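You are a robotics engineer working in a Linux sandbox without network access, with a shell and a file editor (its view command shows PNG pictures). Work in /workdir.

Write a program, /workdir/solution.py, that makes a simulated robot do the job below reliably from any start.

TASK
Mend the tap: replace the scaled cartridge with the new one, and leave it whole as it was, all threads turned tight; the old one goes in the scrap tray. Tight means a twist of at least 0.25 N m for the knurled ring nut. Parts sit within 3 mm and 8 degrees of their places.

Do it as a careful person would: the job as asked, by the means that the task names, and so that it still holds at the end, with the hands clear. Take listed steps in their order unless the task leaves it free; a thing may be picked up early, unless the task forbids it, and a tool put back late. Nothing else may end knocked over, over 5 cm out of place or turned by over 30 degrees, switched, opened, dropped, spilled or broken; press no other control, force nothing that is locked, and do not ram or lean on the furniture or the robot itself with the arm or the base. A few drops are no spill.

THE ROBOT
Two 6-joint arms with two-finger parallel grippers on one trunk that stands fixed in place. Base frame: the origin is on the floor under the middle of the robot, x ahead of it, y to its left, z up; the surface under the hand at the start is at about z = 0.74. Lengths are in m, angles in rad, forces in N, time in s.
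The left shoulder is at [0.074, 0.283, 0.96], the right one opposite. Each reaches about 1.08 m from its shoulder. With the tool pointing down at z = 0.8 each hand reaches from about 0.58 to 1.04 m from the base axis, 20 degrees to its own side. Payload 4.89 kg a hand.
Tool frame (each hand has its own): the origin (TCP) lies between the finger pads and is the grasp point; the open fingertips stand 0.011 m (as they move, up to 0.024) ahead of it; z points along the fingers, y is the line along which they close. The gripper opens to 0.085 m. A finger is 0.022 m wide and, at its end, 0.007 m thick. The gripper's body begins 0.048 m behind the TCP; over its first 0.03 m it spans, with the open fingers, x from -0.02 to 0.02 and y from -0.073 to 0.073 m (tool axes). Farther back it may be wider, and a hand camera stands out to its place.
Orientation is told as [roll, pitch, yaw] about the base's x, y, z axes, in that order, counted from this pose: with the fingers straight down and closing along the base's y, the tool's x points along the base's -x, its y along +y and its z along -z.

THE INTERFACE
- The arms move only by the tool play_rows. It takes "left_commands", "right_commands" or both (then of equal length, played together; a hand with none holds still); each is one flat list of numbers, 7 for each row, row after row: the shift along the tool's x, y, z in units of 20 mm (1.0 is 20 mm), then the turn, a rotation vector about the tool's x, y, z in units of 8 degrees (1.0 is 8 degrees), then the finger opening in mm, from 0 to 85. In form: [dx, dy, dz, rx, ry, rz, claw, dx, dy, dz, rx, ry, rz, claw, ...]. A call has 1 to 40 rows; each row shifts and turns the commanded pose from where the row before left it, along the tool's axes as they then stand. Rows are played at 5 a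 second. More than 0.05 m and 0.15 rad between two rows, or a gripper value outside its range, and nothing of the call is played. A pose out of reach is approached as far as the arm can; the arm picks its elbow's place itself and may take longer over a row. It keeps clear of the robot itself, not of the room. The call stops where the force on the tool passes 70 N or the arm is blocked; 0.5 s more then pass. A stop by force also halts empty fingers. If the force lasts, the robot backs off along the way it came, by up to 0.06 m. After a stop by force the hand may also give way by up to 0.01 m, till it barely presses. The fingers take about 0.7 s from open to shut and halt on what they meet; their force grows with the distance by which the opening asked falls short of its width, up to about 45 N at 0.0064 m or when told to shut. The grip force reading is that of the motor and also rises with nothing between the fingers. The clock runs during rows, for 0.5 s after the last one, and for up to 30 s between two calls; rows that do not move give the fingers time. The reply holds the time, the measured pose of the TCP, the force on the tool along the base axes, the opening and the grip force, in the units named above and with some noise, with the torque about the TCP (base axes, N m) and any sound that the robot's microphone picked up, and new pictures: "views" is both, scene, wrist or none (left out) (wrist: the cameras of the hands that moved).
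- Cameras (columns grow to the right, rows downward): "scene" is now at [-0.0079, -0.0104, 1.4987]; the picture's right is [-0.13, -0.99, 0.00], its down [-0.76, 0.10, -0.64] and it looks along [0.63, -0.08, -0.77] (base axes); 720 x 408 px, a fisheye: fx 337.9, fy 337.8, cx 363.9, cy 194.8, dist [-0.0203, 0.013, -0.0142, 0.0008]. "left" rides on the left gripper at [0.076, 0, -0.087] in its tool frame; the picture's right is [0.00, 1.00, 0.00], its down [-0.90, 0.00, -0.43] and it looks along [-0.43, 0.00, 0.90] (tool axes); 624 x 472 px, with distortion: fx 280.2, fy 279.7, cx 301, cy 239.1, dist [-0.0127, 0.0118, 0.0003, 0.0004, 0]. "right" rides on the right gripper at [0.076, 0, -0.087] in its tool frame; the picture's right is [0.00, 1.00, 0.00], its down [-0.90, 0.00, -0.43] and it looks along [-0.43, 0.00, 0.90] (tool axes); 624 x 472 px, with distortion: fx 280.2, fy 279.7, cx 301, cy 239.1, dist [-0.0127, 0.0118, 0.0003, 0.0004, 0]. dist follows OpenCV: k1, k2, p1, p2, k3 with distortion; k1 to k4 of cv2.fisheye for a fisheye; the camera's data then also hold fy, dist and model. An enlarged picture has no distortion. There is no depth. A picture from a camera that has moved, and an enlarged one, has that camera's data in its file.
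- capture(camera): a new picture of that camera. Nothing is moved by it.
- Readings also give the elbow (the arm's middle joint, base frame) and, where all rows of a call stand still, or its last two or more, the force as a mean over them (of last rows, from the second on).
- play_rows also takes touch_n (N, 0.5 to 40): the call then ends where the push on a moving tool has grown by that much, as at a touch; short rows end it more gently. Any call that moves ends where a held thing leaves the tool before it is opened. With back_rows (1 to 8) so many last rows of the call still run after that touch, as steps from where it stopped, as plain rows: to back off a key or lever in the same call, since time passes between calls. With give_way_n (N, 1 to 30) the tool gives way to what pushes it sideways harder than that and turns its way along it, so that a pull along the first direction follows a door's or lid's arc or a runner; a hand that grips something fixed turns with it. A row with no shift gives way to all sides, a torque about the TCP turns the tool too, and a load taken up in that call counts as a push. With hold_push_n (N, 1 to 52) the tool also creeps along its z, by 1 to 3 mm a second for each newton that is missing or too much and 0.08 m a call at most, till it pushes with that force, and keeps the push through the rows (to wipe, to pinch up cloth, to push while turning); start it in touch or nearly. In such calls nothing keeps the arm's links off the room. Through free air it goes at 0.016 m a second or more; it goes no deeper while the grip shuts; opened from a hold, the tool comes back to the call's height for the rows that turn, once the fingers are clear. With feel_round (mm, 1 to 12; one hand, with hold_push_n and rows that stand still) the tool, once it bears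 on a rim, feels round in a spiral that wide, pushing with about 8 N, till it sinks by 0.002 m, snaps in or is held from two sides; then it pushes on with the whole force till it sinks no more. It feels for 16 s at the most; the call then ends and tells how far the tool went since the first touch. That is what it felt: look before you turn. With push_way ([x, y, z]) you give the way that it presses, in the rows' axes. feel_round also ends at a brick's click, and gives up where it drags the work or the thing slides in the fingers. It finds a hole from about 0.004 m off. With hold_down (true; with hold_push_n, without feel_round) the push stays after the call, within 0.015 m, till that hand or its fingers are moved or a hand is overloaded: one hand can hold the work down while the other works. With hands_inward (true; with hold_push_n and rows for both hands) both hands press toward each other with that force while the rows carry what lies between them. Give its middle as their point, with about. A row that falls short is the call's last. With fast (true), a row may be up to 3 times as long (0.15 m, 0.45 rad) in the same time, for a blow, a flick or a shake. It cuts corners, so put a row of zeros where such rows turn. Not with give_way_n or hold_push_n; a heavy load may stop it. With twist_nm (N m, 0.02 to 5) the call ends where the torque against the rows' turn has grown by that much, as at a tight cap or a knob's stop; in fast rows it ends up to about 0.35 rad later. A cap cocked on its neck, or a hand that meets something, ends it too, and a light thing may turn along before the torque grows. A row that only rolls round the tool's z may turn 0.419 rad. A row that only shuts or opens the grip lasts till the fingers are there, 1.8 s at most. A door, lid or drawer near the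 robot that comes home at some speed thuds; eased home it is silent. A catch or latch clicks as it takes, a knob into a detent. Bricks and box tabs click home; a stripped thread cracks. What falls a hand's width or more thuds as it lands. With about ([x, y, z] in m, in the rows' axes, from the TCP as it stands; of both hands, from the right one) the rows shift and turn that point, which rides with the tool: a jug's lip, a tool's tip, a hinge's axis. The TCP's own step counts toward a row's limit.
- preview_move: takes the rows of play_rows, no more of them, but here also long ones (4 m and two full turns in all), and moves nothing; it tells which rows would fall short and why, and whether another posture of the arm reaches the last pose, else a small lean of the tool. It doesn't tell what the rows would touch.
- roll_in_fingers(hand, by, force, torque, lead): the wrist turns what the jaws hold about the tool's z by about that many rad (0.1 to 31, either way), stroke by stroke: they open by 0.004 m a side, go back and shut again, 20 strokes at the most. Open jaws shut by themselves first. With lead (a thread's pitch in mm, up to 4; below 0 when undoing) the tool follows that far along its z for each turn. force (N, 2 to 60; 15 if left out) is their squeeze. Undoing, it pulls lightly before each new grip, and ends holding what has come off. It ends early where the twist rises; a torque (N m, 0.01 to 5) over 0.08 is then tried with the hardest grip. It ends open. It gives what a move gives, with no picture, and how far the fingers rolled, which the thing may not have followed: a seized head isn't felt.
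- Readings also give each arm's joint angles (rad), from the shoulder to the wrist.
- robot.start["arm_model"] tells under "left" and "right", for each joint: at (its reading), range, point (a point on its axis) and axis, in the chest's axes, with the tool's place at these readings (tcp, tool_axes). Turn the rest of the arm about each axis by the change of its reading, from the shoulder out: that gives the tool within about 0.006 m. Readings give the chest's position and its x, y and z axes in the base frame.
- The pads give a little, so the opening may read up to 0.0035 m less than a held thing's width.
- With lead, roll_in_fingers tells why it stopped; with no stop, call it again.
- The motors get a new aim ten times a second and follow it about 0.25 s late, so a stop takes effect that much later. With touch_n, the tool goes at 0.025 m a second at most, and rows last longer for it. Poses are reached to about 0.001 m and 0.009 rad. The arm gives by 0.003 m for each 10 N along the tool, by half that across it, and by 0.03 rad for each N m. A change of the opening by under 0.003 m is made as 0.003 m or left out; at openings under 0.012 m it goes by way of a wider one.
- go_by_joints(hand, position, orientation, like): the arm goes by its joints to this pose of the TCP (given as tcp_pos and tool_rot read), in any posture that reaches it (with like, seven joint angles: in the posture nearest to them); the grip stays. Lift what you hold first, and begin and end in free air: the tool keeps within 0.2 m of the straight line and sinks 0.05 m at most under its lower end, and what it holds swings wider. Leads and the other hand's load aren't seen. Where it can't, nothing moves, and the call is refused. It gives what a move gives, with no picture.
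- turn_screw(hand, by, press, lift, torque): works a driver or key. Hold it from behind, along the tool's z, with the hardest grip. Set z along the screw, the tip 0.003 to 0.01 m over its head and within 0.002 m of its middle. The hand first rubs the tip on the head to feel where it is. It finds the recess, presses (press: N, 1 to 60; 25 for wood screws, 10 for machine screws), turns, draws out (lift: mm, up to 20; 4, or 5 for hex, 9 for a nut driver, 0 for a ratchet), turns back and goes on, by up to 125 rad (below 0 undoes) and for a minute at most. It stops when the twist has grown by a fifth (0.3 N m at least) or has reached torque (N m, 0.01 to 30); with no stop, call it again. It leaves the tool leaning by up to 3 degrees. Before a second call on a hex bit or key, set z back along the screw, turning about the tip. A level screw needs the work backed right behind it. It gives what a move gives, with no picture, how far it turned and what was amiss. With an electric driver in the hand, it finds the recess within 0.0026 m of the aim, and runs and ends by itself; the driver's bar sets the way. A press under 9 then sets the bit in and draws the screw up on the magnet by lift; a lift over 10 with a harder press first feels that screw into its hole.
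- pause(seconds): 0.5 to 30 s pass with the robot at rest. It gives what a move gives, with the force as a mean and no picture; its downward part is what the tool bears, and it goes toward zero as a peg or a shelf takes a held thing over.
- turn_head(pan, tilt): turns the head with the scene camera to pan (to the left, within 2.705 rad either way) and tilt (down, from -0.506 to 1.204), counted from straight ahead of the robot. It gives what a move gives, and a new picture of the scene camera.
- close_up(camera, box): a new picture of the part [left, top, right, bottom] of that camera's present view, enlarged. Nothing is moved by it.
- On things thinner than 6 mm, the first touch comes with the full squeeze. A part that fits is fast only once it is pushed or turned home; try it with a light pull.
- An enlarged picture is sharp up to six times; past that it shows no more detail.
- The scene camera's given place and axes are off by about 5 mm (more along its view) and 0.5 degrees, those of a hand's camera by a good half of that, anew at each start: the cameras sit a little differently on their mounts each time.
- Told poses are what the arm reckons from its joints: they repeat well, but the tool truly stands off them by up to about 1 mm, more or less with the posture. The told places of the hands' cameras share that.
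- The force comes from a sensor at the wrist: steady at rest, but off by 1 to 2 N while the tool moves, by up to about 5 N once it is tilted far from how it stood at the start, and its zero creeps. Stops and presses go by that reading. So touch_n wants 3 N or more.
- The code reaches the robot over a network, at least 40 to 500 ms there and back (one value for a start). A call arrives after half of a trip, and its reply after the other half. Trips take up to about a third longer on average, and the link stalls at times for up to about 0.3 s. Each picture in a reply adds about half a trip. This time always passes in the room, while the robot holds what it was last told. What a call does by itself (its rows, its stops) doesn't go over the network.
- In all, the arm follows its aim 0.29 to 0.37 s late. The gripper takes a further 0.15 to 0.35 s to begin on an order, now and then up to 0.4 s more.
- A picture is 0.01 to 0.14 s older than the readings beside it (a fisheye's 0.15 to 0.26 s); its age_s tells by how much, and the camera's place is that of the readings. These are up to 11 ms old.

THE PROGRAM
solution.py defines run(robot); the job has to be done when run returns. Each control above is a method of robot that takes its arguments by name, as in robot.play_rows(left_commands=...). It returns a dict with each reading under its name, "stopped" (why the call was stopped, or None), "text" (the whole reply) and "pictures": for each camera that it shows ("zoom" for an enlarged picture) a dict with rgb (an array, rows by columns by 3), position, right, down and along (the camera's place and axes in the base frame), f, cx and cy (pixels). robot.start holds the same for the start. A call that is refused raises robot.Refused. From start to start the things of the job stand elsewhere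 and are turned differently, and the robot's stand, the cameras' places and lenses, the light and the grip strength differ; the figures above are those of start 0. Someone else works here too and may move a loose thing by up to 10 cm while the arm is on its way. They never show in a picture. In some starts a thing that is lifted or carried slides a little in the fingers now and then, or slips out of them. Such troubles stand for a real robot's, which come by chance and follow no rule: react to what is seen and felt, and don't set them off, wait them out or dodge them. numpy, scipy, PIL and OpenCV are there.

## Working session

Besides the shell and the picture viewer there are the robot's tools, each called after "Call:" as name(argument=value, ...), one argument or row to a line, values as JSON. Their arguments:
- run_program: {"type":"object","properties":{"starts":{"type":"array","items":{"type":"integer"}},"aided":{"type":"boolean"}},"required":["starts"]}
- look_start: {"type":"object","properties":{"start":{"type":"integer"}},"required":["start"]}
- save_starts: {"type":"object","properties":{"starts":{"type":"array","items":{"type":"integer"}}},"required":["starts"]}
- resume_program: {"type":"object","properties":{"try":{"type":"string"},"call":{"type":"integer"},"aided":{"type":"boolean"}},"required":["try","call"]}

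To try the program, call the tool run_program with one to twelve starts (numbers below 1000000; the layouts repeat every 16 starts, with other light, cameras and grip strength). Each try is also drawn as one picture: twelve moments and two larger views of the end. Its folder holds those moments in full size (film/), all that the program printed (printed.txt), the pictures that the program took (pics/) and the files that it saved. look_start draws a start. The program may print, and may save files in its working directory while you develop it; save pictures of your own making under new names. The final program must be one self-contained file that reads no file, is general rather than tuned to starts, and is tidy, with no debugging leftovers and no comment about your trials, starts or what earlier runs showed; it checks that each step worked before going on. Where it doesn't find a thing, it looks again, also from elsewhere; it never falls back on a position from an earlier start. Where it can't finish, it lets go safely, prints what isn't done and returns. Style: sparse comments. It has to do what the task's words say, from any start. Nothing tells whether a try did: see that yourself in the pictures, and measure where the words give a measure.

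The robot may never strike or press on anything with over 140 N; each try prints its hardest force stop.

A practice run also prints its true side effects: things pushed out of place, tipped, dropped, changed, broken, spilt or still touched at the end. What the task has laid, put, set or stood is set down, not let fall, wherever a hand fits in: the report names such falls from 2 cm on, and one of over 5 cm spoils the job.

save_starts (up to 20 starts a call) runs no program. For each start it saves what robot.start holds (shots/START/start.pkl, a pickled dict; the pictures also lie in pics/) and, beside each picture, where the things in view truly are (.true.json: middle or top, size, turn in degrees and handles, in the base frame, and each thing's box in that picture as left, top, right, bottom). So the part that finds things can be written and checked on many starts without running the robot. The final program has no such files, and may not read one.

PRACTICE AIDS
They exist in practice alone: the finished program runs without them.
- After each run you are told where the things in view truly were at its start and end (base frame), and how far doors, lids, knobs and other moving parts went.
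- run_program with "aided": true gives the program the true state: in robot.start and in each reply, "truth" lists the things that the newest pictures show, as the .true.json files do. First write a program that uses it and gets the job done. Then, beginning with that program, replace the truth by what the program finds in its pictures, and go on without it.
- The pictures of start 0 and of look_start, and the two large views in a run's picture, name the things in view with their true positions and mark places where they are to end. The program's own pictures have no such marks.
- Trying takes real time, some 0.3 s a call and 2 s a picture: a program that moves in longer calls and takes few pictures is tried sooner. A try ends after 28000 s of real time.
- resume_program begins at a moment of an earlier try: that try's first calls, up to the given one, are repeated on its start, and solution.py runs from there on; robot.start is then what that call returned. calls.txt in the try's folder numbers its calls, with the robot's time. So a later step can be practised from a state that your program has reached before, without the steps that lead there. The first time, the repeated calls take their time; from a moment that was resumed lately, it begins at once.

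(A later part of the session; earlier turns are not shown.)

```bash
cd /workdir && ls . dev runs shots | head -120 && cat dev/lib0.py && cat dev/aided1.py
```

```text
.:
dev
pics
runs
shots
solution.py
start0
tmp

dev:
aided1.py
lib0.py
mont.py
pr.sh

runs:
002_start1
003_start0
004_start0
005_start0
006_start0
008_start0
009_start0
010_start0
011_start0
012_start0
013_start0
014_start1
014_start3
014_start5
014_start7

shots:
0
1
10
11
12
13
14
15
16
17
18
19
20
21
22
23
24
25
26
27
28
29
3
30
31
34
4
5
50
6
7
8
9
import numpy as np, cv2, pickle
from scipy.spatial.transform import Rotation as Rot
R0 = np.diag([-1.0, 1.0, -1.0])
def Rz(a): return Rot.from_euler('z', a).as_matrix()
def rpy2R(r): return Rot.from_euler('xyz', r).as_matrix() @ R0
def R2rpy(R): return Rot.from_matrix(R @ R0).as_euler('xyz')
def down(yaw, pitch=0.0): return Rz(yaw) @ Rot.from_euler('y', pitch).as_matrix() @ R0
np.set_printoptions(precision=4, suppress=True, linewidth=200)
class Arm:
    def __init__(s, robot, hand):
        s.robot, s.hand = robot, hand
        s.take(robot.start if hand+'_tcp_pos' in robot.start else robot.pause(seconds=0.5)); s.claw = 0 if s.gf > 10 else min(85, s.open*1000); s.sync()
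    def sync(s): s.pc, s.Rc = s.p.copy(), s.R.copy()
    def take(s, r):
        h = s.hand
        s.r = r
        s.p = np.array(r[h+'_tcp_pos']); s.R = rpy2R(r[h+'_tool_rot']); s.rpy=np.array(r[h+'_tool_rot'])
        s.F = np.array(r[h+'_wrist_force']); s.M = np.array(r[h+'_moment'])
        s.open = r[h+'_opening']; s.gf = r[h+'_gripper_force']; s.q = np.array(r[h+'_joint angles'])
        return r
    def show(s, tag=''):
        print(f"[{s.r['time_s']:.1f}] {tag} p={s.p} d={np.round((s.p-s.pc)*1000,1)} rpy={s.rpy} F={s.F} M={s.M} o={s.open} gf={s.gf} q7={s.q[6]} stop={str(s.r['stopped'])[:90]}", {k: v for k, v in s.r.items() if not k.startswith(('left_', 'right_', 'chest', 'head', 'left joints', 'right joints', 'hardest', 'stops so', 'stopped in')) and k not in ('text', 'stopped', 'time_s', 'pictures', 'truth', 'arm_model')} or '')
    def play(s, rows, **kw):
        flat = [float(v) for r in rows for v in r]
        r = s.take(s.robot.play_rows(**{s.hand+'_commands': flat}, **kw))
        for row in rows:
            s.pc = s.pc + s.Rc @ np.array(row[:3])*0.02; s.Rc = s.Rc @ Rot.from_rotvec(np.radians(np.array(row[3:6])*8)).as_matrix()
        if r['stopped'] and 'as was asked' in r['stopped']: s.pc[2] = s.p[2]
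        elif r['stopped'] or 'hold_push_n' in kw or 'give_way_n' in kw: s.sync()
        if r['stopped'] and 'as was asked' not in r['stopped']: print('STOP', r['stopped'])
        if 'heard' in r: print('HEARD', r['time_s'], r['heard'])
        return r
    def roll(s, **kw):
        r = s.take(s.robot.roll_in_fingers(hand=s.hand, **kw)); s.sync(); s.claw = 0 if s.gf > 10 else min(85, s.open*1000); s.show('roll'); return r
    def rows_to(s, p, R, step=0.04, astep=0.14, p0=None, R0_=None):
        p0 = s.pc if p0 is None else p0; Ra = s.Rc if R0_ is None else R0_
        p = np.array(p, float)
        rv = Rot.from_matrix(Ra.T @ R).as_rotvec()
        n = max(1, int(np.ceil(max(np.linalg.norm(p-p0)/step, np.linalg.norm(rv)/astep))))
        rows = []; Rc = Ra
        for i in range(n):
            rows.append(list(Rc.T @ (p-p0)/n/0.02) + list(np.degrees(rv/n)/8) + [s.claw])
            Rc = Rc @ Rot.from_rotvec(rv/n).as_matrix()
        return rows
    def move(s, p, R=None, step=0.04, astep=0.14, claw=None, **kw):
        if claw is not None: s.claw = claw
        rows = s.rows_to(p, s.Rc if R is None else R, step, astep)
        for i in range(0, len(rows), 40):
            r = s.play(rows[i:i+40], **kw)
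            if r['stopped']: break
        return r
    def go(s, p, R=None, **kw):
        R = s.Rc if R is None else R
        r = s.move(p, R, **kw)
        if not r['stopped'] and (np.linalg.norm(s.p - p) > 0.001 or Rot.from_matrix(s.R.T @ R).magnitude() > 0.015):
            s.sync(); r = s.move(p, R)
        return r
    def grip(s, mm, n=1):
        s.claw = mm
        return s.play([[0]*6+[mm]]*n)
    def cam_pose(s, target, dist, yaw, pitch, off=0.0):
        R = down(yaw, pitch)
        a = np.radians(25.5) - off
        along = R @ np.array([-np.sin(a), 0, np.cos(a)])
        c = np.array(target) - dist*along
        return c - R @ np.array([0.076, 0, -0.087]), R
def project(pic, P):
    d = np.asarray(P, float) - pic['position']
    z = d @ pic['along']
    return np.stack([pic['cx'] + pic['f']*(d @ pic['right'])/z, pic['cy'] + pic['f']*(d @ pic['down'])/z], -1)
def zoom(robot, cam, pic, P, size):
    u, v = project(pic, P)
    h = pic['f']*size/np.linalg.norm(np.array(P)-pic['position'])/2
    box = [int(max(0,u-h*1.32)), int(max(0,v-h)), int(min(624,u+h*1.32)), int(min(472,v+h))]
    return robot.close_up(camera=cam, box=box)['pictures']['zoom']
def truth(r, name):
    t = r.get('truth')
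    if isinstance(t, dict): t = t.get('things')
    for x in t or []:
        if x['name'] == name: return x
def tips(w): return 0.011 + np.sqrt(0.0575**2 - (0.037 - (0.085 - w)/2)**2) - 0.044
def snap(A, P, size):
    R = A.R; a = np.radians(25.5)
    pic = dict(position=A.p + R @ [0.076, 0, -0.087], right=R[:, 1], down=R @ [-np.cos(a), 0, -np.sin(a)], along=R @ [-np.sin(a), 0, np.cos(a)], f=280, cx=301, cy=239)
    return zoom(A.robot, A.hand, pic, P, size)
def tr(A, names=('mixer', 'knurled', 'scaled')):
    r = A.robot.capture(camera=A.hand)
    print('      ', *[(t['name'][:7], t['centre'], t['yaw'], t['tilt'], t['foot_top_z']) for t in r['truth'] if t['name'].startswith(tuple(names)) and 'tilt' in t])
    return r
def at(xy, z): return np.array([xy[0], xy[1], z])
def creep(L, n, fmax, step=0.002):
    for i in range(n):
        L.play([[0, 0, step/0.04, 0, 0, 0, L.claw]]*2); L.show('push')
        if L.F[2] > fmax: break
T = 0.74
class Lost(Exception): pass
def u(a): return np.array([np.cos(a), np.sin(a)])
def run(robot):
    L = Arm(robot, 'left'); H = Arm(robot, 'right'); L.claw = H.claw = 85
    W = {}
    def upd(r, tag=''):
        for t in r['truth']:
            if 'tilt' not in t: continue
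            o = W.get(t['name'])
            if o is None or np.linalg.norm(np.subtract(o['centre'], t['centre'])) > 0.0015 or abs(o['yaw']-t['yaw']) > 1.5 or abs(o['tilt']-t['tilt']) > 1:
                print('      T', tag, t['name'], t['centre'], t['yaw'], t['tilt'], t['foot_top_z'])
            W[t['name']] = t
    def see(A, tag=''): upd(robot.capture(camera=A.hand), tag)
    def pose(n):
        t = W[n]; a = np.radians(t['yaw'] - 90)
        off = {'mixer tap': 0.023, 'tap lever': 0.0315, 'new cartridge': 0.0016, 'scaled cartridge': 0.0016}.get(n, 0)
        return np.array(t['centre'][:2]) - off*u(a), a
    def inhand(A, n, tag):
        see(A, tag); xy, a = pose(n)
        print('   INHAND', tag, n, np.round(A.R.T @ (at(xy, W[n]['foot_top_z'][0]) - A.p)*1000, 1), 'yaw', round(np.degrees(a - A.rpy[2])), 'tilt', W[n]['tilt'], 'o', A.open, A.gf)
        if A.open < 0.02: raise Lost
    def carry(A, p, R=None, **kw):
        r = A.go(p, R, **kw)
        if r['stopped'] or A.open < 0.02: A.show('carry'); raise Lost
    upd(robot.start); upd(robot.turn_head(pan=0, tilt=0.8))
    ax, yaw = pose('mixer tap')
    L.go(at(ax - [0.08, -0.03], 1.09) if False else at([0.72, 0.2], 1.1), down(0)); L.go(at(ax, 0.945), down(yaw)); see(L, 'arrive')
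    ax, yaw = pose('mixer tap'); D = down(yaw); L.go(at(ax, 0.945), D)
    spots = []
    def spot(lever=False):
        best = None
        for x in np.arange(0.6, 0.95, 0.01):
            for y in np.arange(-0.2, 0.48, 0.01):
                q = np.array([x, y])
                if np.hypot(x-0.06, y-0.42) > 0.84 or x < W['leaflet']['centre'][0] + 0.27: continue
                ok = True
                for qq in ([q, q + 0.06*u(yaw)] if lever else [q]):
                    for o, d in [(ax, 0.165), (pose('white spares dish')[0], 0.13), (pose('scrap tray')[0], 0.15)] + [(s_, 0.095) for s_ in spots]:
                        ok &= np.linalg.norm(qq - o) > d
                c = np.linalg.norm(q - ax)
                if ok and (best is None or c < best[0]): best = c, q
        spots.append(best[1])
        if lever: spots.append(best[1] + 0.06*u(yaw))
        return best[1]
    def pull(A, n):
        z0 = A.p[2]; f0 = A.F[2]; peak = 0
        for i in range(22):
            A.play([[0, 0, -0.05, 0, 0, 0, 0]]); peak = max(peak, f0 - A.F[2])
            if A.p[2] > z0 + 0.003 and f0 - A.F[2] < 4: break
        A.show('pulled'); print('PULL', n, round(peak, 1), 'grip', A.gf)
    def put(A, P, z, n):
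        carry(A, at(P, 0.94)); carry(A, at(P, z+0.02), step=0.03); inhand(A, n, 'at table')
        A.move(at(P, z-0.01), step=0.003, touch_n=4); A.show('down'); A.grip(75); A.move(at(P, 0.94))
    try:
        phi = min(np.radians(-105), yaw - np.radians(70)); Rh = down(phi + np.pi, -np.radians(35))
        tip = at(ax + 0.05*u(phi), 0.765)
        H.go(at(ax + 0.25*u(phi), 1.0), down(phi + np.pi), claw=0); H.go(tip - 0.1*Rh[:, 2], Rh); H.go(tip - 0.024*Rh[:, 2] + [0, 0, 0.02]); H.show()
        H.move(H.pc - [0, 0, 0.04], step=0.004, touch_n=6); H.show('base')
        H.move(H.pc - [0, 0, 0.008], step=0.004); H.show('hold'); robot.capture(camera='scene')
        park = {}
        for n, seat, g in (('tap lever', 0.89, 0.0232), ('chrome dome', 0.852, 0.0253)):
            L.go(at(ax, 0.94), D, claw=72); see(L, 'before'); L.go(at(ax, seat+g), D, step=0.01); L.grip(0); L.show(n)
            pull(L, n); carry(L, at(ax, 0.94), D, step=0.01); inhand(L, n, 'lifted')
            park[n] = spot(n == 'tap lever'); put(L, park[n], T+g, n)
        H.sync(); H.go(tip - 0.15*Rh[:, 2]); H.go([0.55, -0.35, 1.05], down(0), claw=70)
        n = 'knurled ring nut'
        L.go(at(ax, 0.94), D); see(L, 'before'); ax, yaw = pose('mixer tap'); D = down(yaw)
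        mid = L.rpy[2] - L.q[6]; y0 = yaw + np.round((mid - 2.618 - yaw)/0.5236)*0.5236
        L.go(at(ax, 0.879), D, step=0.01, claw=62)
        k = int(np.ceil(abs(y0 - yaw)/0.4)); L.play([[0, 0, 0, 0, 0, -np.degrees(y0-yaw)/8/k, 62]]*k)
        for st in range(6):
            L.grip(0); L.show('nut'); f0 = L.F[2]; z0 = L.pc[2]
            if st == 0:
                for i in range(4): L.play([[0, 0, 0, 0, 0, -0.15, 0]]); L.show('break')
            L.play([[0, 0, -0.15, 0, 0, 0, 0]] + [[0, 0, -0.1*300/360/13, 0, 0, -300/8/13, 0]]*13); L.show('turned')
            if f0 - L.F[2] < 4: break
            L.move(at(ax, z0+0.00167)); L.grip(62); L.play([[0, 0, 0, 0, 0, 300/8/13, 62]]*13)
        carry(L, at(ax, 0.94), step=0.01); inhand(L, n, 'lifted'); carry(L, at(ax, 0.94), down(yaw+1)); carry(L, at(ax, 0.94), D)
        park[n] = spot(); put(L, park[n], T+0.0245, n)
        n = 'scaled cartridge'
        L.go(at(ax, 0.94), D, claw=55); see(L, 'before'); L.go(at(ax, 0.8905), D, step=0.01); L.grip(0); L.show(n)
        pull(L, n); carry(L, at(ax, 0.94), D, step=0.01); inhand(L, n, 'lifted')
        carry(L, at(ax + [-0.05, -0.13], 0.92)); inhand(L, n, 'carried')
        P = ax + [-0.1, -0.15]; carry(L, at(P, 0.92)); L.move(at(P, 0.78), step=0.005, touch_n=4); L.grip(60); L.go(at(P, 0.94))
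        for n, seat, g in (('new cartridge', 0.84, 0.051), ('knurled ring nut', 0.8605, 0.0245), ('chrome dome', 0.852, 0.0253), ('tap lever', 0.89, 0.0232)):
            P, a = pose(n)
            if n[0] in 'kc': a = yaw
            L.go(at(P, 0.94), down(a), claw=78); L.go(at(P, 0.84)); see(L, 'before')
            P, a = pose(n); z = W[n]['foot_top_z'][0] + g
            if n[0] in 'kc': a = yaw
            L.go(at(P, 0.84), down(a)); L.go(at(P, z), step=0.015); see(L, 'at grip'); L.grip(0); L.show(n)
            carry(L, at(P, 0.94), step=0.03); inhand(L, n, 'lifted'); carry(L, at(ax, 0.94), D)
            if n[0] == 'k': carry(L, at(ax, 0.94), down(yaw+1)); carry(L, at(ax, 0.94), down(mid+2.618))
            inhand(L, n, 'over tap')
            ax, yaw = pose('mixer tap'); q = ax + L.p[:2] - pose(n)[0]
            if np.linalg.norm(q-ax) < 0.0015: q = ax
            L.go(at(q, 0.94)); L.move(at(q, seat+g-0.004), step=0.003, touch_n=4); L.show('touch'); print('TOUCH', n, round((L.p[2]-seat-g)*1000, 1))
            if L.p[2] > seat+g+0.011: raise Lost
            if n[0] == 'k':
                L.play([[0, 0, 0.1, 0, 0, 0, 0]]*2)
                for st in range(6):
                    r = L.play([[0, 0, 0.1*300/360/13, 0, 0, 300/8/13, 0]]*13, twist_nm=0.3); L.show('screwed')
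                    if r['stopped']: break
                    L.grip(62); L.pc[2] = L.p[2]; L.play([[0, 0, 0, 0, 0, -300/8/13, 62]]*13); L.grip(0)
            else:
                for i in range(14):
                    r = L.play([[0, 0, 0.1, 0, 0, 0, 0]])
                    if 'heard' in r or L.F[2] > (25 if n[0] == 'n' else 50): break
                L.show('pushed'); print('PUSH', n, L.F[2], round((L.p[2]-seat-g)*1000, 1), r.get('heard'))
            L.move(at(L.pc, L.p[2])); L.grip(75); L.sync(); L.go(at(ax, 0.94)); L.go(at(ax, 0.94), down(yaw-1) if n[0] == 'k' else D); see(L, 'fitted')
        print('ALL DONE')
    except Lost:
        print('LOST', n); robot.pause(seconds=3); see(L, 'lost'); upd(robot.capture(camera='scene'), 'lost')
```

```bash
cd /workdir && cat runs/014_start3/printed.txt | cut -c1-260; echo ------; cat runs/014_start5/printed.txt | cut -c1-260
```

```text
      T  mixer tap [0.7, 0.125, 0.802] 69.0 0 [0.74, 0.865]
      T  new cartridge [0.657, 0.359, 0.776] 70.0 0 [0.744, 0.808]
      T  chrome dome [0.679, 0.133, 0.871] 69.0 0 [0.852, 0.889]
      T  tap lever [0.708, 0.122, 0.906] 69.0 0 [0.89, 0.922]
      T  scrap tray [0.692, -0.179, 0.754] 75.0 0 [0.74, 0.768]
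      T  leaflet [0.406, 0.329, 0.873] 87.0 0 [0.74, 1.005]
      T  white spares dish [0.656, 0.36, 0.746] 70.0 0 [0.74, 0.752]
[17.3]  p=[0.6615 0.0718 0.8055] d=[-0.5  0.2  0.8] rpy=[-0.005 -0.611  1.312] F=[-0.3  0.  -0.5] M=[ 0.02 -0.04 -0.02] o=0.0 gf=44.8 q7=-0.852 stop=None 
[19.3] base p=[0.6619 0.0717 0.7956] d=[-0.1  0.1  0. ] rpy=[-0.003 -0.611  1.312] F=[0.4 0.3 0.7] M=[-0.04  0.    0.03] o=0.0 gf=45.1 q7=-0.852 stop=stopped in row 5 (right hand): the force on the tool changed by as much as was asked; the  
[20.9] hold p=[0.6617 0.0715 0.7955] d=[-0.3 -0.1  7.9] rpy=[-0.007 -0.618  1.314] F=[-3.3 -1.1 16.2] M=[0.04 0.09 0.  ] o=0.0 gf=49.2 q7=-0.852 stop=None 
[29.5] tap lever p=[0.6788 0.1332 0.9136] d=[ 0.3 -0.   0.4] rpy=[ 0.006  0.002 -0.365] F=[ 1.7 -0.7  2.4] M=[0.16 0.   0.02] o=0.0475 gf=58.2 q7=-0.126 stop=None 
HEARD 42.0 pop
[42.0] pulled p=[0.6799 0.1331 0.925 ] d=[ 1.4 -0.1  1.8] rpy=[ 0.004 -0.004 -0.365] F=[-1.2  0.7  2.6] M=[0.02 0.12 0.  ] o=0.0475 gf=58.0 q7=-0.127 stop=None {'heard': 'pop'}
PULL tap lever 25.1 grip 58.0
      T lifted knurled ring nut [0.679, 0.133, 0.867] 69.0 0 [0.855, 0.88]
      T lifted tap lever [0.866, 0.173, 0.798] -131.0 88 [0.753, 0.844]
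      T lifted scaled cartridge [0.68, 0.133, 0.872] 69.0 0 [0.84, 0.904]
   INHAND lifted tap lever [-190.    92.7  187.9] yaw -200 tilt 88 o 0.0421 1.8
STOP stopped in row 1 (left hand): the held thing left the tool; the commanded pose is now the measured one
[45.8] carry p=[0.6801 0.1311 0.9397] d=[0. 0. 0.] rpy=[ 0.004  0.    -0.365] F=[-0.8 -0.6  0. ] M=[ 0.08 -0.1   0.01] o=0.0 gf=47.5 q7=-0.124 stop=stopped in row 1 (left hand): the held thing left the tool; the commanded pose is now the  
LOST tap lever
      T lost tap lever [0.97, 0.218, 0.753] -37.0 177 [0.733, 0.772]
------
      T  mixer tap [0.876, 0.11, 0.802] 33.0 0 [0.74, 0.865]
      T  new cartridge [0.783, 0.358, 0.776] 112.0 0 [0.744, 0.808]
      T  chrome dome [0.863, 0.129, 0.871] 33.0 0 [0.852, 0.889]
      T  tap lever [0.88, 0.102, 0.906] 33.0 0 [0.89, 0.922]
      T  leaflet [0.467, 0.282, 0.873] 87.0 0 [0.74, 1.005]
      T arrive white spares dish [0.782, 0.358, 0.746] 112.0 0 [0.74, 0.752]
      T arrive scrap tray [0.701, -0.171, 0.754] 121.0 0 [0.74, 0.768]
[16.2]  p=[0.8246 0.079  0.8046] d=[-0.5  0.6 -0.1] rpy=[ 0.    -0.611  0.93 ] F=[ 0.9 -0.7  0.6] M=[0.06 0.14 0.06] o=0.0 gf=31.2 q7=-0.496 stop=None 
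[18.1] base p=[0.8246 0.0784 0.7957] d=[-0.5  0.   0. ] rpy=[ 0.    -0.612  0.928] F=[ 1.5 -0.3  1.2] M=[0.01 0.16 0.06] o=0.0 gf=32.1 q7=-0.496 stop=stopped in row 6 (right hand): the force on the tool changed by as much as was asked; the  
[19.6] hold p=[0.8244 0.0783 0.7957] d=[-0.7 -0.1  8. ] rpy=[-0.003 -0.62   0.93 ] F=[-1.7 -1.3 13.8] M=[0.03 0.2  0.04] o=0.0 gf=32.7 q7=-0.496 stop=None 
[25.8] tap lever p=[0.8634 0.1289 0.9133] d=[-0.1 -0.4  0.1] rpy=[ 0.     0.002 -0.992] F=[ 3.  -0.3  0.1] M=[0.06 0.14 0.  ] o=0.0477 gf=42.6 q7=-0.801 stop=None 
HEARD 34.3 pop
[34.3] pulled p=[0.8636 0.1286 0.9206] d=[ 0.1 -0.7 -0.6] rpy=[ 0.     0.002 -0.992] F=[ 0.8 -0.3 -1. ] M=[0.04 0.15 0.  ] o=0.0477 gf=42.1 q7=-0.799 stop=None {'heard': 'pop'}
PULL tap lever 17.4 grip 42.1
      T lifted tap lever [0.88, 0.102, 0.933] 33.0 0 [0.917, 0.949]
      T lifted scaled cartridge [0.864, 0.128, 0.872] 33.0 0 [0.84, 0.904]
   INHAND lifted tap lever [-0.  -0.4 22.9] yaw 0 tilt 0 o 0.0477 42.4
      T at table knurled ring nut [0.863, 0.129, 0.867] 33.0 0 [0.855, 0.88]
      T at table tap lever [0.828, 0.036, 0.939] 33.0 0 [0.922, 0.955]
   INHAND at table tap lever [-0.3 -0.1 23. ] yaw 0 tilt 0 o 0.0477 42.8
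[42.3] down p=[0.8106 0.0627 0.945 ] d=[ 50.6  62.7 191.8] rpy=[ 0.005 -0.002 -0.99 ] F=[3.9 4.1 8.5] M=[ 0.13  0.13 -0.04] o=0.0477 gf=42.8 q7=-0.707 stop=None {'left hand out of reach, approached as far as the arm can': 'row 2 (row 2: the arm would meet the 
      T before tap lever [0.798, 0.212, 0.756] 101.0 0 [0.74, 0.772]
[57.2] chrome dome p=[0.8634 0.1291 0.8775] d=[-0.1 -0.2  0.2] rpy=[-0.003 -0.002 -0.99 ] F=[3.1 0.2 2.4] M=[ 0.02  0.15 -0.01] o=0.055 gf=42.2 q7=-0.801 stop=None 
HEARD 66.9 pop
[66.9] pulled p=[0.8627 0.1288 0.8859] d=[-0.8 -0.5 -0.4] rpy=[-0.003 -0.002 -0.99 ] F=[ 0.1  0.3 -0.1] M=[-0.06  0.03  0.01] o=0.055 gf=42.5 q7=-0.801 stop=None {'heard': 'pop'}
PULL chrome dome 14.1 grip 42.5
      T lifted chrome dome [0.863, 0.129, 0.932] 33.0 0 [0.914, 0.951]
   INHAND lifted chrome dome [-0.2 -0.4 25.3] yaw 0 tilt 0 o 0.055 42.4
      T at table chrome dome [0.89, 0.44, 0.779] 32.0 0 [0.76, 0.797]
   INHAND at table chrome dome [-0.4  0.2 25.5] yaw -1 tilt 0 o 0.055 42.5
[78.1] down p=[0.89   0.4399 0.7654] d=[-0.  -0.1  0. ] rpy=[-0.004 -0.001 -1.   ] F=[ 0.7 -0.7  0.5] M=[ 0.11  0.13 -0.01] o=0.055 gf=42.3 q7=-1.187 stop=stopped in row 10 (left hand): the force on the tool changed by as much as was asked; the  
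      T before chrome dome [0.89, 0.44, 0.759] 32.0 0 [0.74, 0.777]
[99.6] nut p=[0.8636 0.129  0.8795] d=[ 0.1 -0.3  0.5] rpy=[-0.002  0.    -2.566] F=[ 6.3 -1.5  0.1] M=[ 0.06  0.23 -0.02] o=0.0483 gf=43.2 q7=-2.375 stop=None 
[100.7] break p=[0.8636 0.1291 0.8795] d=[ 0.1 -0.2  0.5] rpy=[-0.002  0.002 -2.55 ] F=[ 5.7 -1.4 -0.4] M=[ 0.24 -0.23 -0.01] o=0.0483 gf=43.1 q7=-2.36 stop=None 
[101.8] break p=[0.8636 0.129  0.8795] d=[ 0.1 -0.3  0.5] rpy=[-0.002  0.004 -2.531] F=[ 6.1 -1.1  0. ] M=[ 0.23 -0.1   0.05] o=0.0483 gf=42.8 q7=-2.34 stop=None 
[102.9] break p=[0.8636 0.1291 0.8795] d=[ 0.1 -0.2  0.5] rpy=[-0.002  0.003 -2.506] F=[ 6.9 -2.4 -0.8] M=[ 0.55 -0.12 -0.01] o=0.0483 gf=42.4 q7=-2.314 stop=None 
[103.9] break p=[0.8636 0.1291 0.8796] d=[ 0.1 -0.2  0.6] rpy=[-0.002  0.001 -2.489] F=[ 5.7 -1.  -0.4] M=[-0.03 -0.28 -0.01] o=0.0483 gf=42.5 q7=-2.297 stop=None 
[107.6] turned p=[0.863  0.1292 0.8814] d=[-0.5 -0.1 -2.3] rpy=[0.    0.    2.754] F=[-2.4 -1.1 -6.6] M=[-0.2  -0.27 -0.02] o=0.0483 gf=42.7 q7=2.944 stop=None 
[116.3] nut p=[0.8631 0.13   0.8805] d=[-0.4  0.7 -0.2] rpy=[ 0.    -0.003 -2.483] F=[-1.4 -0.3  2. ] M=[0.06 0.03 0.03] o=0.0483 gf=42.4 q7=-2.295 stop=None 
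[120.0] turned p=[0.8632 0.1295 0.8821] d=[-0.3  0.2 -3.2] rpy=[ 0.    -0.002  2.752] F=[ 0.3  0.1 -7.2] M=[ 0.05  0.12 -0.04] o=0.0483 gf=42.7 q7=2.943 stop=None 
[128.4] nut p=[0.8632 0.1298 0.8823] d=[-0.3  0.5 -0. ] rpy=[-0.004 -0.002 -2.487] F=[ 0.9 -0.8 -0.2] M=[0.12 0.12 0.02] o=0.0483 gf=42.7 q7=-2.297 stop=None 
[132.1] turned p=[0.863  0.1293 0.884 ] d=[-0.5  0.  -3. ] rpy=[-0.003  0.     2.754] F=[-0.4 -0.3 -6. ] M=[ 0.07  0.07 -0.05] o=0.0483 gf=42.1 q7=2.944 stop=None 
[140.6] nut p=[0.8627 0.1297 0.8832] d=[-0.8  0.4 -0.8] rpy=[-0.002  0.002 -2.482] F=[-0.1 -0.6 -0.1] M=[ 0.08 -0.01  0.03] o=0.0483 gf=42.5 q7=-2.292 stop=None 
[144.2] turned p=[0.8629 0.1295 0.8873] d=[-0.6  0.2 -1.4] rpy=[ 0.003 -0.004  2.756] F=[ 1.2 -0.9 -0.2] M=[0.11 0.21 0.  ] o=0.0483 gf=42.5 q7=2.944 stop=None 
      T lifted knurled ring nut [0.863, 0.13, 0.929] 158.0 0 [0.916, 0.941]
   INHAND lifted knurled ring nut [ 0.1 -0.6 23.3] yaw -90 tilt 0 o 0.0483 42.4
Traceback (most recent call last):
  File "solution.py", line 174, in run
    park[n] = spot(); put(L, park[n], T+0.0245, n)
              ~~~~^^
  File "solution.py", line 137, in spot
    spots.append(best[1])
                 ~~~~^^^
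TypeError: 'NoneType' object is not subscriptable
```

```bash
cd /workdir && grep -v "^\[" runs/014_start1/printed.txt | cut -c1-200; echo ------; grep -v "^\[" runs/014_start7/printed.txt | cut -c1-200
```

```text
      T  mixer tap [0.858, 0.012, 0.802] 94.0 0 [0.74, 0.865]
      T  new cartridge [0.833, 0.237, 0.776] 80.0 0 [0.744, 0.808]
      T  chrome dome [0.835, 0.01, 0.871] 94.0 0 [0.852, 0.889]
      T  tap lever [0.866, 0.013, 0.906] 94.0 0 [0.89, 0.922]
      T  leaflet [0.501, 0.142, 0.873] 90.0 0 [0.74, 1.005]
      T  white spares dish [0.832, 0.237, 0.746] 80.0 0 [0.74, 0.752]
      T arrive scrap tray [0.781, -0.265, 0.754] 113.0 0 [0.74, 0.768]
HEARD 34.4 pop
PULL tap lever 17.1 grip 52.1
      T lifted tap lever [0.867, 0.013, 0.932] 94.0 0 [0.916, 0.948]
      T lifted scaled cartridge [0.836, 0.011, 0.872] 94.0 0 [0.84, 0.904]
   INHAND lifted tap lever [-1.2  0.2 24.4] yaw 0 tilt 0 o 0.0475 51.3
      T at table tap lever [0.912, 0.362, 0.775] 94.0 0 [0.758, 0.791]
   INHAND at table tap lever [-0.7  0.1 24.8] yaw 0 tilt 0 o 0.0475 51.1
      T before knurled ring nut [0.835, 0.01, 0.867] 94.0 0 [0.855, 0.88]
      T before tap lever [0.912, 0.362, 0.756] 94.0 0 [0.74, 0.772]
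HEARD 62.3 pop
PULL chrome dome 9.2 grip 50.9
      T lifted chrome dome [0.835, 0.01, 0.933] 94.0 0 [0.915, 0.952]
   INHAND lifted chrome dome [-0.2 -0.2 24.2] yaw 0 tilt 0 o 0.0551 51.2
      T at table chrome dome [0.78, 0.36, 0.779] 94.0 0 [0.761, 0.798]
   INHAND at table chrome dome [ 0.6 -0.1 24.4] yaw 0 tilt 0 o 0.0551 51.2
      T before chrome dome [0.779, 0.36, 0.759] 94.0 0 [0.74, 0.777]
      T lifted knurled ring nut [0.835, 0.01, 0.93] -141.0 0 [0.917, 0.942]
   INHAND lifted knurled ring nut [ 0.1  0.2 22.8] yaw -360 tilt 0 o 0.0483 50.9
      T at table knurled ring nut [0.841, 0.45, 0.77] 94.0 0 [0.758, 0.783]
   INHAND at table knurled ring nut [-0.5  0.2 26.7] yaw 0 tilt 0 o 0.0483 51.4
PULL scaled cartridge 9.3 grip 51.0
      T lifted scaled cartridge [0.836, 0.01, 0.921] 94.0 0 [0.889, 0.953]
   INHAND lifted scaled cartridge [ 1.5 -0.2 51.6] yaw 0 tilt 0 o 0.035 51.3
      T carried scaled cartridge [0.785, -0.118, 0.901] 94.0 0 [0.869, 0.933]
   INHAND carried scaled cartridge [ 1.7  0.6 51.2] yaw 0 tilt 0 o 0.035 50.9
      T before knurled ring nut [0.841, 0.45, 0.752] 94.0 0 [0.74, 0.765]
      T lifted new cartridge [0.833, 0.237, 0.92] 87.0 0 [0.888, 0.952]
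   INHAND lifted new cartridge [ 0.  -0.2 52. ] yaw 7 tilt 0 o 0.035 51.2
      T over tap new cartridge [0.836, 0.011, 0.92] 101.0 0 [0.887, 0.952]
      T over tap scaled cartridge [0.736, -0.14, 0.772] 93.0 0 [0.74, 0.804]
   INHAND over tap new cartridge [-0.  -0.2 52.7] yaw 7 tilt 0 o 0.035 51.7
TOUCH new cartridge 10.1
PUSH new cartridge 27.9 8.4 None
      T fitted new cartridge [0.836, 0.011, 0.88] 101.0 1 [0.847, 0.912]
      T lifted knurled ring nut [0.84, 0.45, 0.928] 94.0 0 [0.916, 0.941]
   INHAND lifted knurled ring nut [ 0.7  0.2 23.6] yaw 0 tilt 0 o 0.0483 51.3
      T over tap knurled ring nut [0.834, 0.01, 0.927] -139.0 0 [0.914, 0.939]
   INHAND over tap knurled ring nut [-0.   0.6 25.8] yaw -360 tilt 0 o 0.0483 51.9
TOUCH knurled ring nut 4.3
      T fitted knurled ring nut [0.834, 0.01, 0.875] -139.0 1 [0.862, 0.888]
      T lifted chrome dome [0.779, 0.36, 0.933] 94.0 0 [0.914, 0.951]
   INHAND lifted chrome dome [-0.6  0.2 25.3] yaw 0 tilt 0 o 0.0551 51.6
      T over tap chrome dome [0.835, 0.01, 0.933] 94.0 0 [0.914, 0.952]
   INHAND over tap chrome dome [-0.4  0.  26. ] yaw 0 tilt 0 o 0.0551 51.7
TOUCH chrome dome 34.8
LOST chrome dome
      T lost chrome dome [0.836, 0.011, 0.905] 94.0 0 [0.887, 0.924]
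------
      T  mixer tap [0.839, 0.009, 0.802] 80.0 0 [0.74, 0.865]
      T  new cartridge [0.803, 0.233, 0.776] 61.0 0 [0.744, 0.808]
      T  chrome dome [0.816, 0.013, 0.871] 80.0 0 [0.852, 0.889]
      T  tap lever [0.847, 0.007, 0.906] 80.0 0 [0.89, 0.922]
      T  leaflet [0.547, 0.311, 0.873] 91.0 0 [0.74, 1.005]
      T  scrap tray [0.754, -0.22, 0.754] 80.0 0 [0.74, 0.768]
      T  white spares dish [0.802, 0.234, 0.746] 61.0 0 [0.74, 0.752]
HEARD 38.4 pop
PULL tap lever 12.7 grip 45.6
      T lifted tap lever [0.847, 0.007, 0.933] 80.0 0 [0.917, 0.949]
      T lifted scaled cartridge [0.818, 0.012, 0.872] 80.0 0 [0.84, 0.904]
   INHAND lifted tap lever [ 0.6  0.1 23.4] yaw 0 tilt 0 o 0.0477 46.4
      T at table tap lever [0.92, 0.324, 0.777] 80.0 0 [0.761, 0.793]
   INHAND at table tap lever [ 0.5 -0.1 22.7] yaw 0 tilt 0 o 0.0477 45.4
      T before knurled ring nut [0.816, 0.013, 0.867] 80.0 0 [0.855, 0.88]
      T before tap lever [0.921, 0.324, 0.756] 80.0 0 [0.74, 0.772]
HEARD 72.2 pop
PULL chrome dome 12.4 grip 45.6
      T lifted chrome dome [0.816, 0.014, 0.933] 80.0 0 [0.914, 0.951]
   INHAND lifted chrome dome [ 1.1  0.5 25.8] yaw 0 tilt 0 o 0.0552 45.6
      T at table chrome dome [0.819, 0.4, 0.778] 80.0 0 [0.76, 0.797]
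   INHAND at table chrome dome [ 1.2  0.3 25.5] yaw 0 tilt 0 o 0.0552 45.6
      T before chrome dome [0.819, 0.4, 0.759] 80.0 0 [0.74, 0.777]
      T lifted knurled ring nut [0.815, 0.014, 0.923] -155.0 0 [0.91, 0.935]
   INHAND lifted knurled ring nut [-1.4  0.4 30.6] yaw -390 tilt 0 o 0.0483 45.2
      T at table knurled ring nut [0.891, 0.47, 0.764] 50.0 1 [0.751, 0.777]
   INHAND at table knurled ring nut [-0.4  0.1 33. ] yaw -30 tilt 1 o 0.0483 45.4
PULL scaled cartridge 10.2 grip 46.1
      T lifted scaled cartridge [0.817, 0.013, 0.921] 81.0 0 [0.889, 0.953]
   INHAND lifted scaled cartridge [ 1.1  0.3 50.7] yaw 1 tilt 0 o 0.0347 46.1
      T carried scaled cartridge [0.767, -0.117, 0.901] 81.0 0 [0.869, 0.933]
   INHAND carried scaled cartridge [ 0.9  0.3 50.7] yaw 1 tilt 0 o 0.0347 45.6
      T lifted new cartridge [0.803, 0.232, 0.921] 61.0 0 [0.889, 0.953]
      T lifted knurled ring nut [0.891, 0.47, 0.752] 50.0 0 [0.74, 0.765]
      T lifted scaled cartridge [0.727, -0.089, 0.758] -10.0 90 [0.739, 0.776]
   INHAND lifted new cartridge [-0.6 -0.1 50.6] yaw 0 tilt 0 o 0.0347 45.6
      T over tap new cartridge [0.819, 0.013, 0.921] 80.0 1 [0.888, 0.953]
   INHAND over tap new cartridge [-1.6  1.2 52.3] yaw 0 tilt 1 o 0.0347 45.7
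TOUCH new cartridge 9.5
PUSH new cartridge 27.2 -0.1 None
      T fitted new cartridge [0.817, 0.012, 0.872] 80.0 1 [0.84, 0.904]
      T lifted knurled ring nut [0.891, 0.47, 0.929] 50.0 0 [0.917, 0.942]
   INHAND lifted knurled ring nut [ 0.2  0.2 23.9] yaw -31 tilt 0 o 0.0483 45.2
      T over tap knurled ring nut [0.816, 0.013, 0.928] -170.0 0 [0.915, 0.941]
   INHAND over tap knurled ring nut [ 0.  -0.1 24.6] yaw -391 tilt 0 o 0.0483 45.3
TOUCH knurled ring nut 0.7
STOP stopped in row 11 (left hand): the torque grew by the amount asked; the commanded pose is now the measured one
      T fitted knurled ring nut [0.815, 0.013, 0.867] 161.0 0 [0.855, 0.88]
      T at grip chrome dome [0.848, 0.476, 0.759] 80.0 0 [0.74, 0.777]
LOST chrome dome
```

View /workdir/runs/014_start7/film.png

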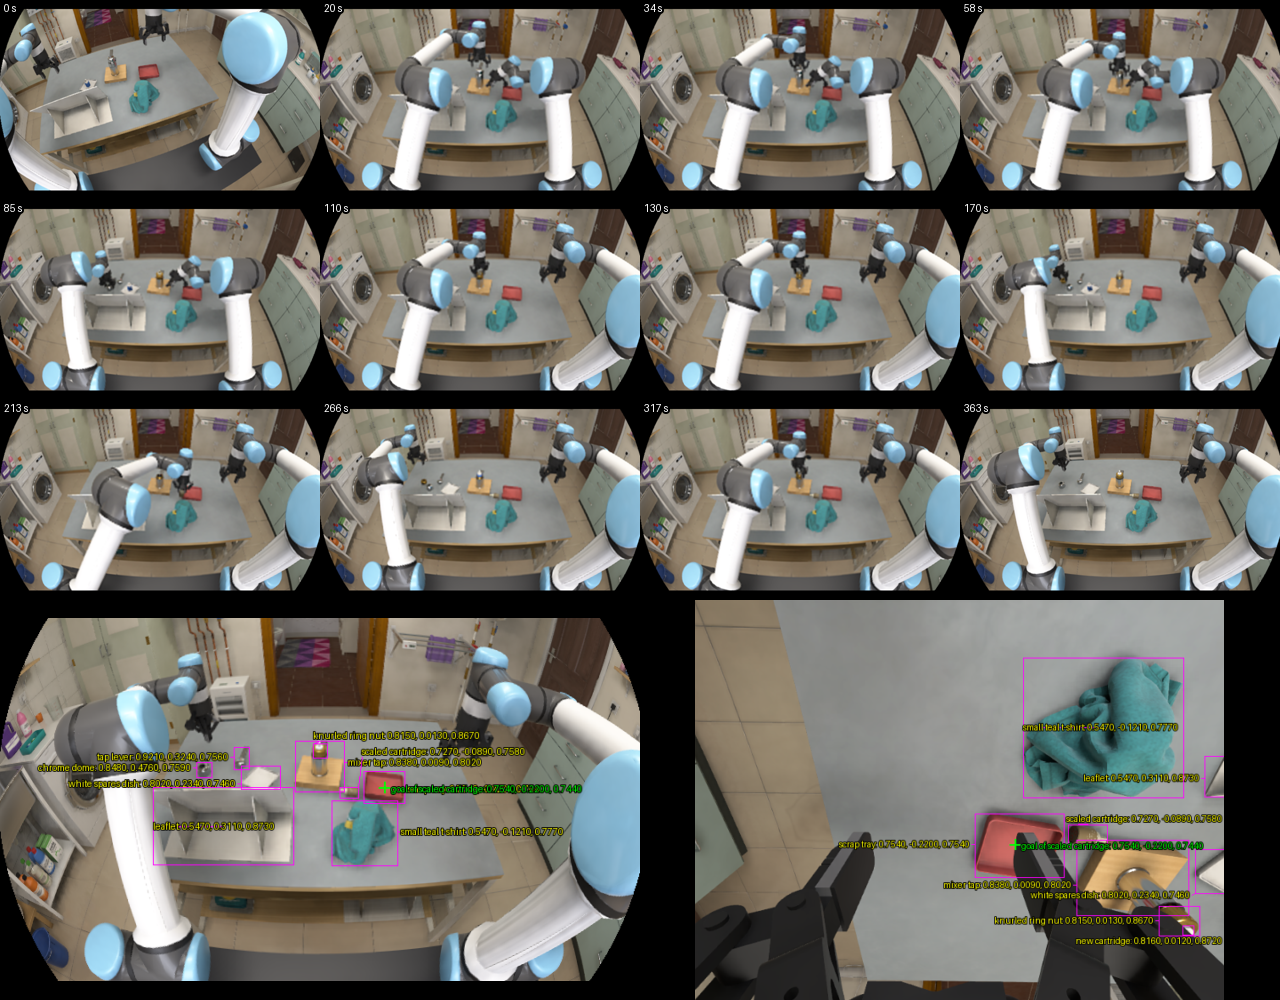

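```bash
cd /workdir && cat dev/mont.py dev/pr.sh; ls runs/004_start0/pics runs/005_start0/pics runs/009_start0/pics runs/003_start0/pics | grep -v json | tr '\n' ' '; python -c "import torch" ; python -c "import numba"; python -c "import cv2,numpy,scipy,sys;print(cv2.__version__,numpy.__version__,scipy.__version__,sys.version)"; which gcc g++ cc; python -c "import mujoco"; python -c "import matplotlib"; ls runs/014_start7/pics | grep -v json | tr '\n' ' '
```

```text
import sys, cv2, numpy as np, os
out, cols, scale = sys.argv[1], int(sys.argv[2]), float(sys.argv[3])
ims=[]
for f in sys.argv[4:]:
    im=cv2.imread(f)
    im=cv2.resize(im,None,fx=scale,fy=scale,interpolation=cv2.INTER_AREA if scale<1 else cv2.INTER_CUBIC)
    cv2.putText(im,os.path.basename(f)[:-4],(4,14),0,0.45,(0,0,255),1)
    ims.append(im)
H=max(i.shape[0] for i in ims); W=max(i.shape[1] for i in ims)
rows=(len(ims)+cols-1)//cols
M=np.zeros((rows*H,cols*W,3),np.uint8)
for k,i in enumerate(ims): M[k//cols*H:k//cols*H+i.shape[0],k%cols*W:k%cols*W+i.shape[1]]=i
cv2.imwrite(out,M)
P=$(ls -d runs/*/ | tail -1); [ -n "$1" ] && P=$(ls -d runs/$1*/); echo $P; sed "s/ stop=None//; s/  */ /g" $P/printed.txt | cut -c1-${2:-260}
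runs/003_start0/pics: 000_left.png 000_right.png 000_scene.png 006_left.png 007_zoom.png 008_zoom.png 009_zoom.png 010_zoom.png 011_zoom.png 015_left.png 016_zoom.png 019_left.png 020_zoom.png 022_left.png 023_zoom.png 027_left.png 028_zoom.png 030_left.png 031_zoom.png  runs/004_start0/pics: 000_left.png 000_right.png 000_scene.png 003_zoom.png 007_zoom.png 019_scene.png 020_zoom.png 021_left.png  runs/005_start0/pics: 000_left.png 000_right.png 000_scene.png 016_left.png 017_zoom.png 020_left.png 021_zoom.png 036_left.png 037_zoom.png 045_left.png 046_zoom.png 049_left.png 050_zoom.png  runs/009_start0/pics: 135_left.png 143_left.png 144_zoom.png 147_zoom.png 149_zoom.png 152_zoom.png 157_zoom.png 176_left.png 178_zoom.png 184_left.png 185_zoom.png 189_zoom.png 191_zoom.png 4.12.0 2.3.5 1.16.1 3.13.15 (main, Aug  5 2026, 12:25:43) [GCC 15.3.0]
000_left.png 000_right.png 000_scene.png 001_scene.png 007_left.png 016_scene.png 018_left.png 033_left.png 037_left.png 043_left.png 060_left.png 065_left.png 077_left.png 110_left.png 118_left.png 125_left.png 144_left.png 146_left.png 155_left.png 159_left.png 162_left.png 164_left.png 186_left.png 192_left.png 195_left.png 199_left.png 204_left.png 228_left.png 233_left.png 237_left.png 241_left.png 242_scene.png Traceback (most recent call last):
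  File "<string>", line 1, in <module>
    import torch
ModuleNotFoundError: No module named 'torch'
Traceback (most recent call last):
  File "<string>", line 1, in <module>
    import numba
ModuleNotFoundError: No module named 'numba'
which: no gcc in (/usr/local/sbin:/usr/local/bin:/usr/sbin:/usr/bin:/sbin:/bin)
which: no g++ in (/usr/local/sbin:/usr/local/bin:/usr/sbin:/usr/bin:/sbin:/bin)
which: no cc in (/usr/local/sbin:/usr/local/bin:/usr/sbin:/usr/bin:/sbin:/bin)
Traceback (most recent call last):
  File "<string>", line 1, in <module>
    import matplotlib
ModuleNotFoundError: No module named 'matplotlib'
```

```bash
cd /workdir && python dev/mont.py tmp/m.png 3 0.9 runs/005_start0/pics/{017,021,037,046,050}_zoom.png runs/003_start0/pics/{016,020,023,028}_zoom.png; python dev/mont.py tmp/m2.png 3 0.9 runs/014_start7/pics/{007,033,043,065,118,159,192,199,237}_left.png
```

```text
(no output)
```

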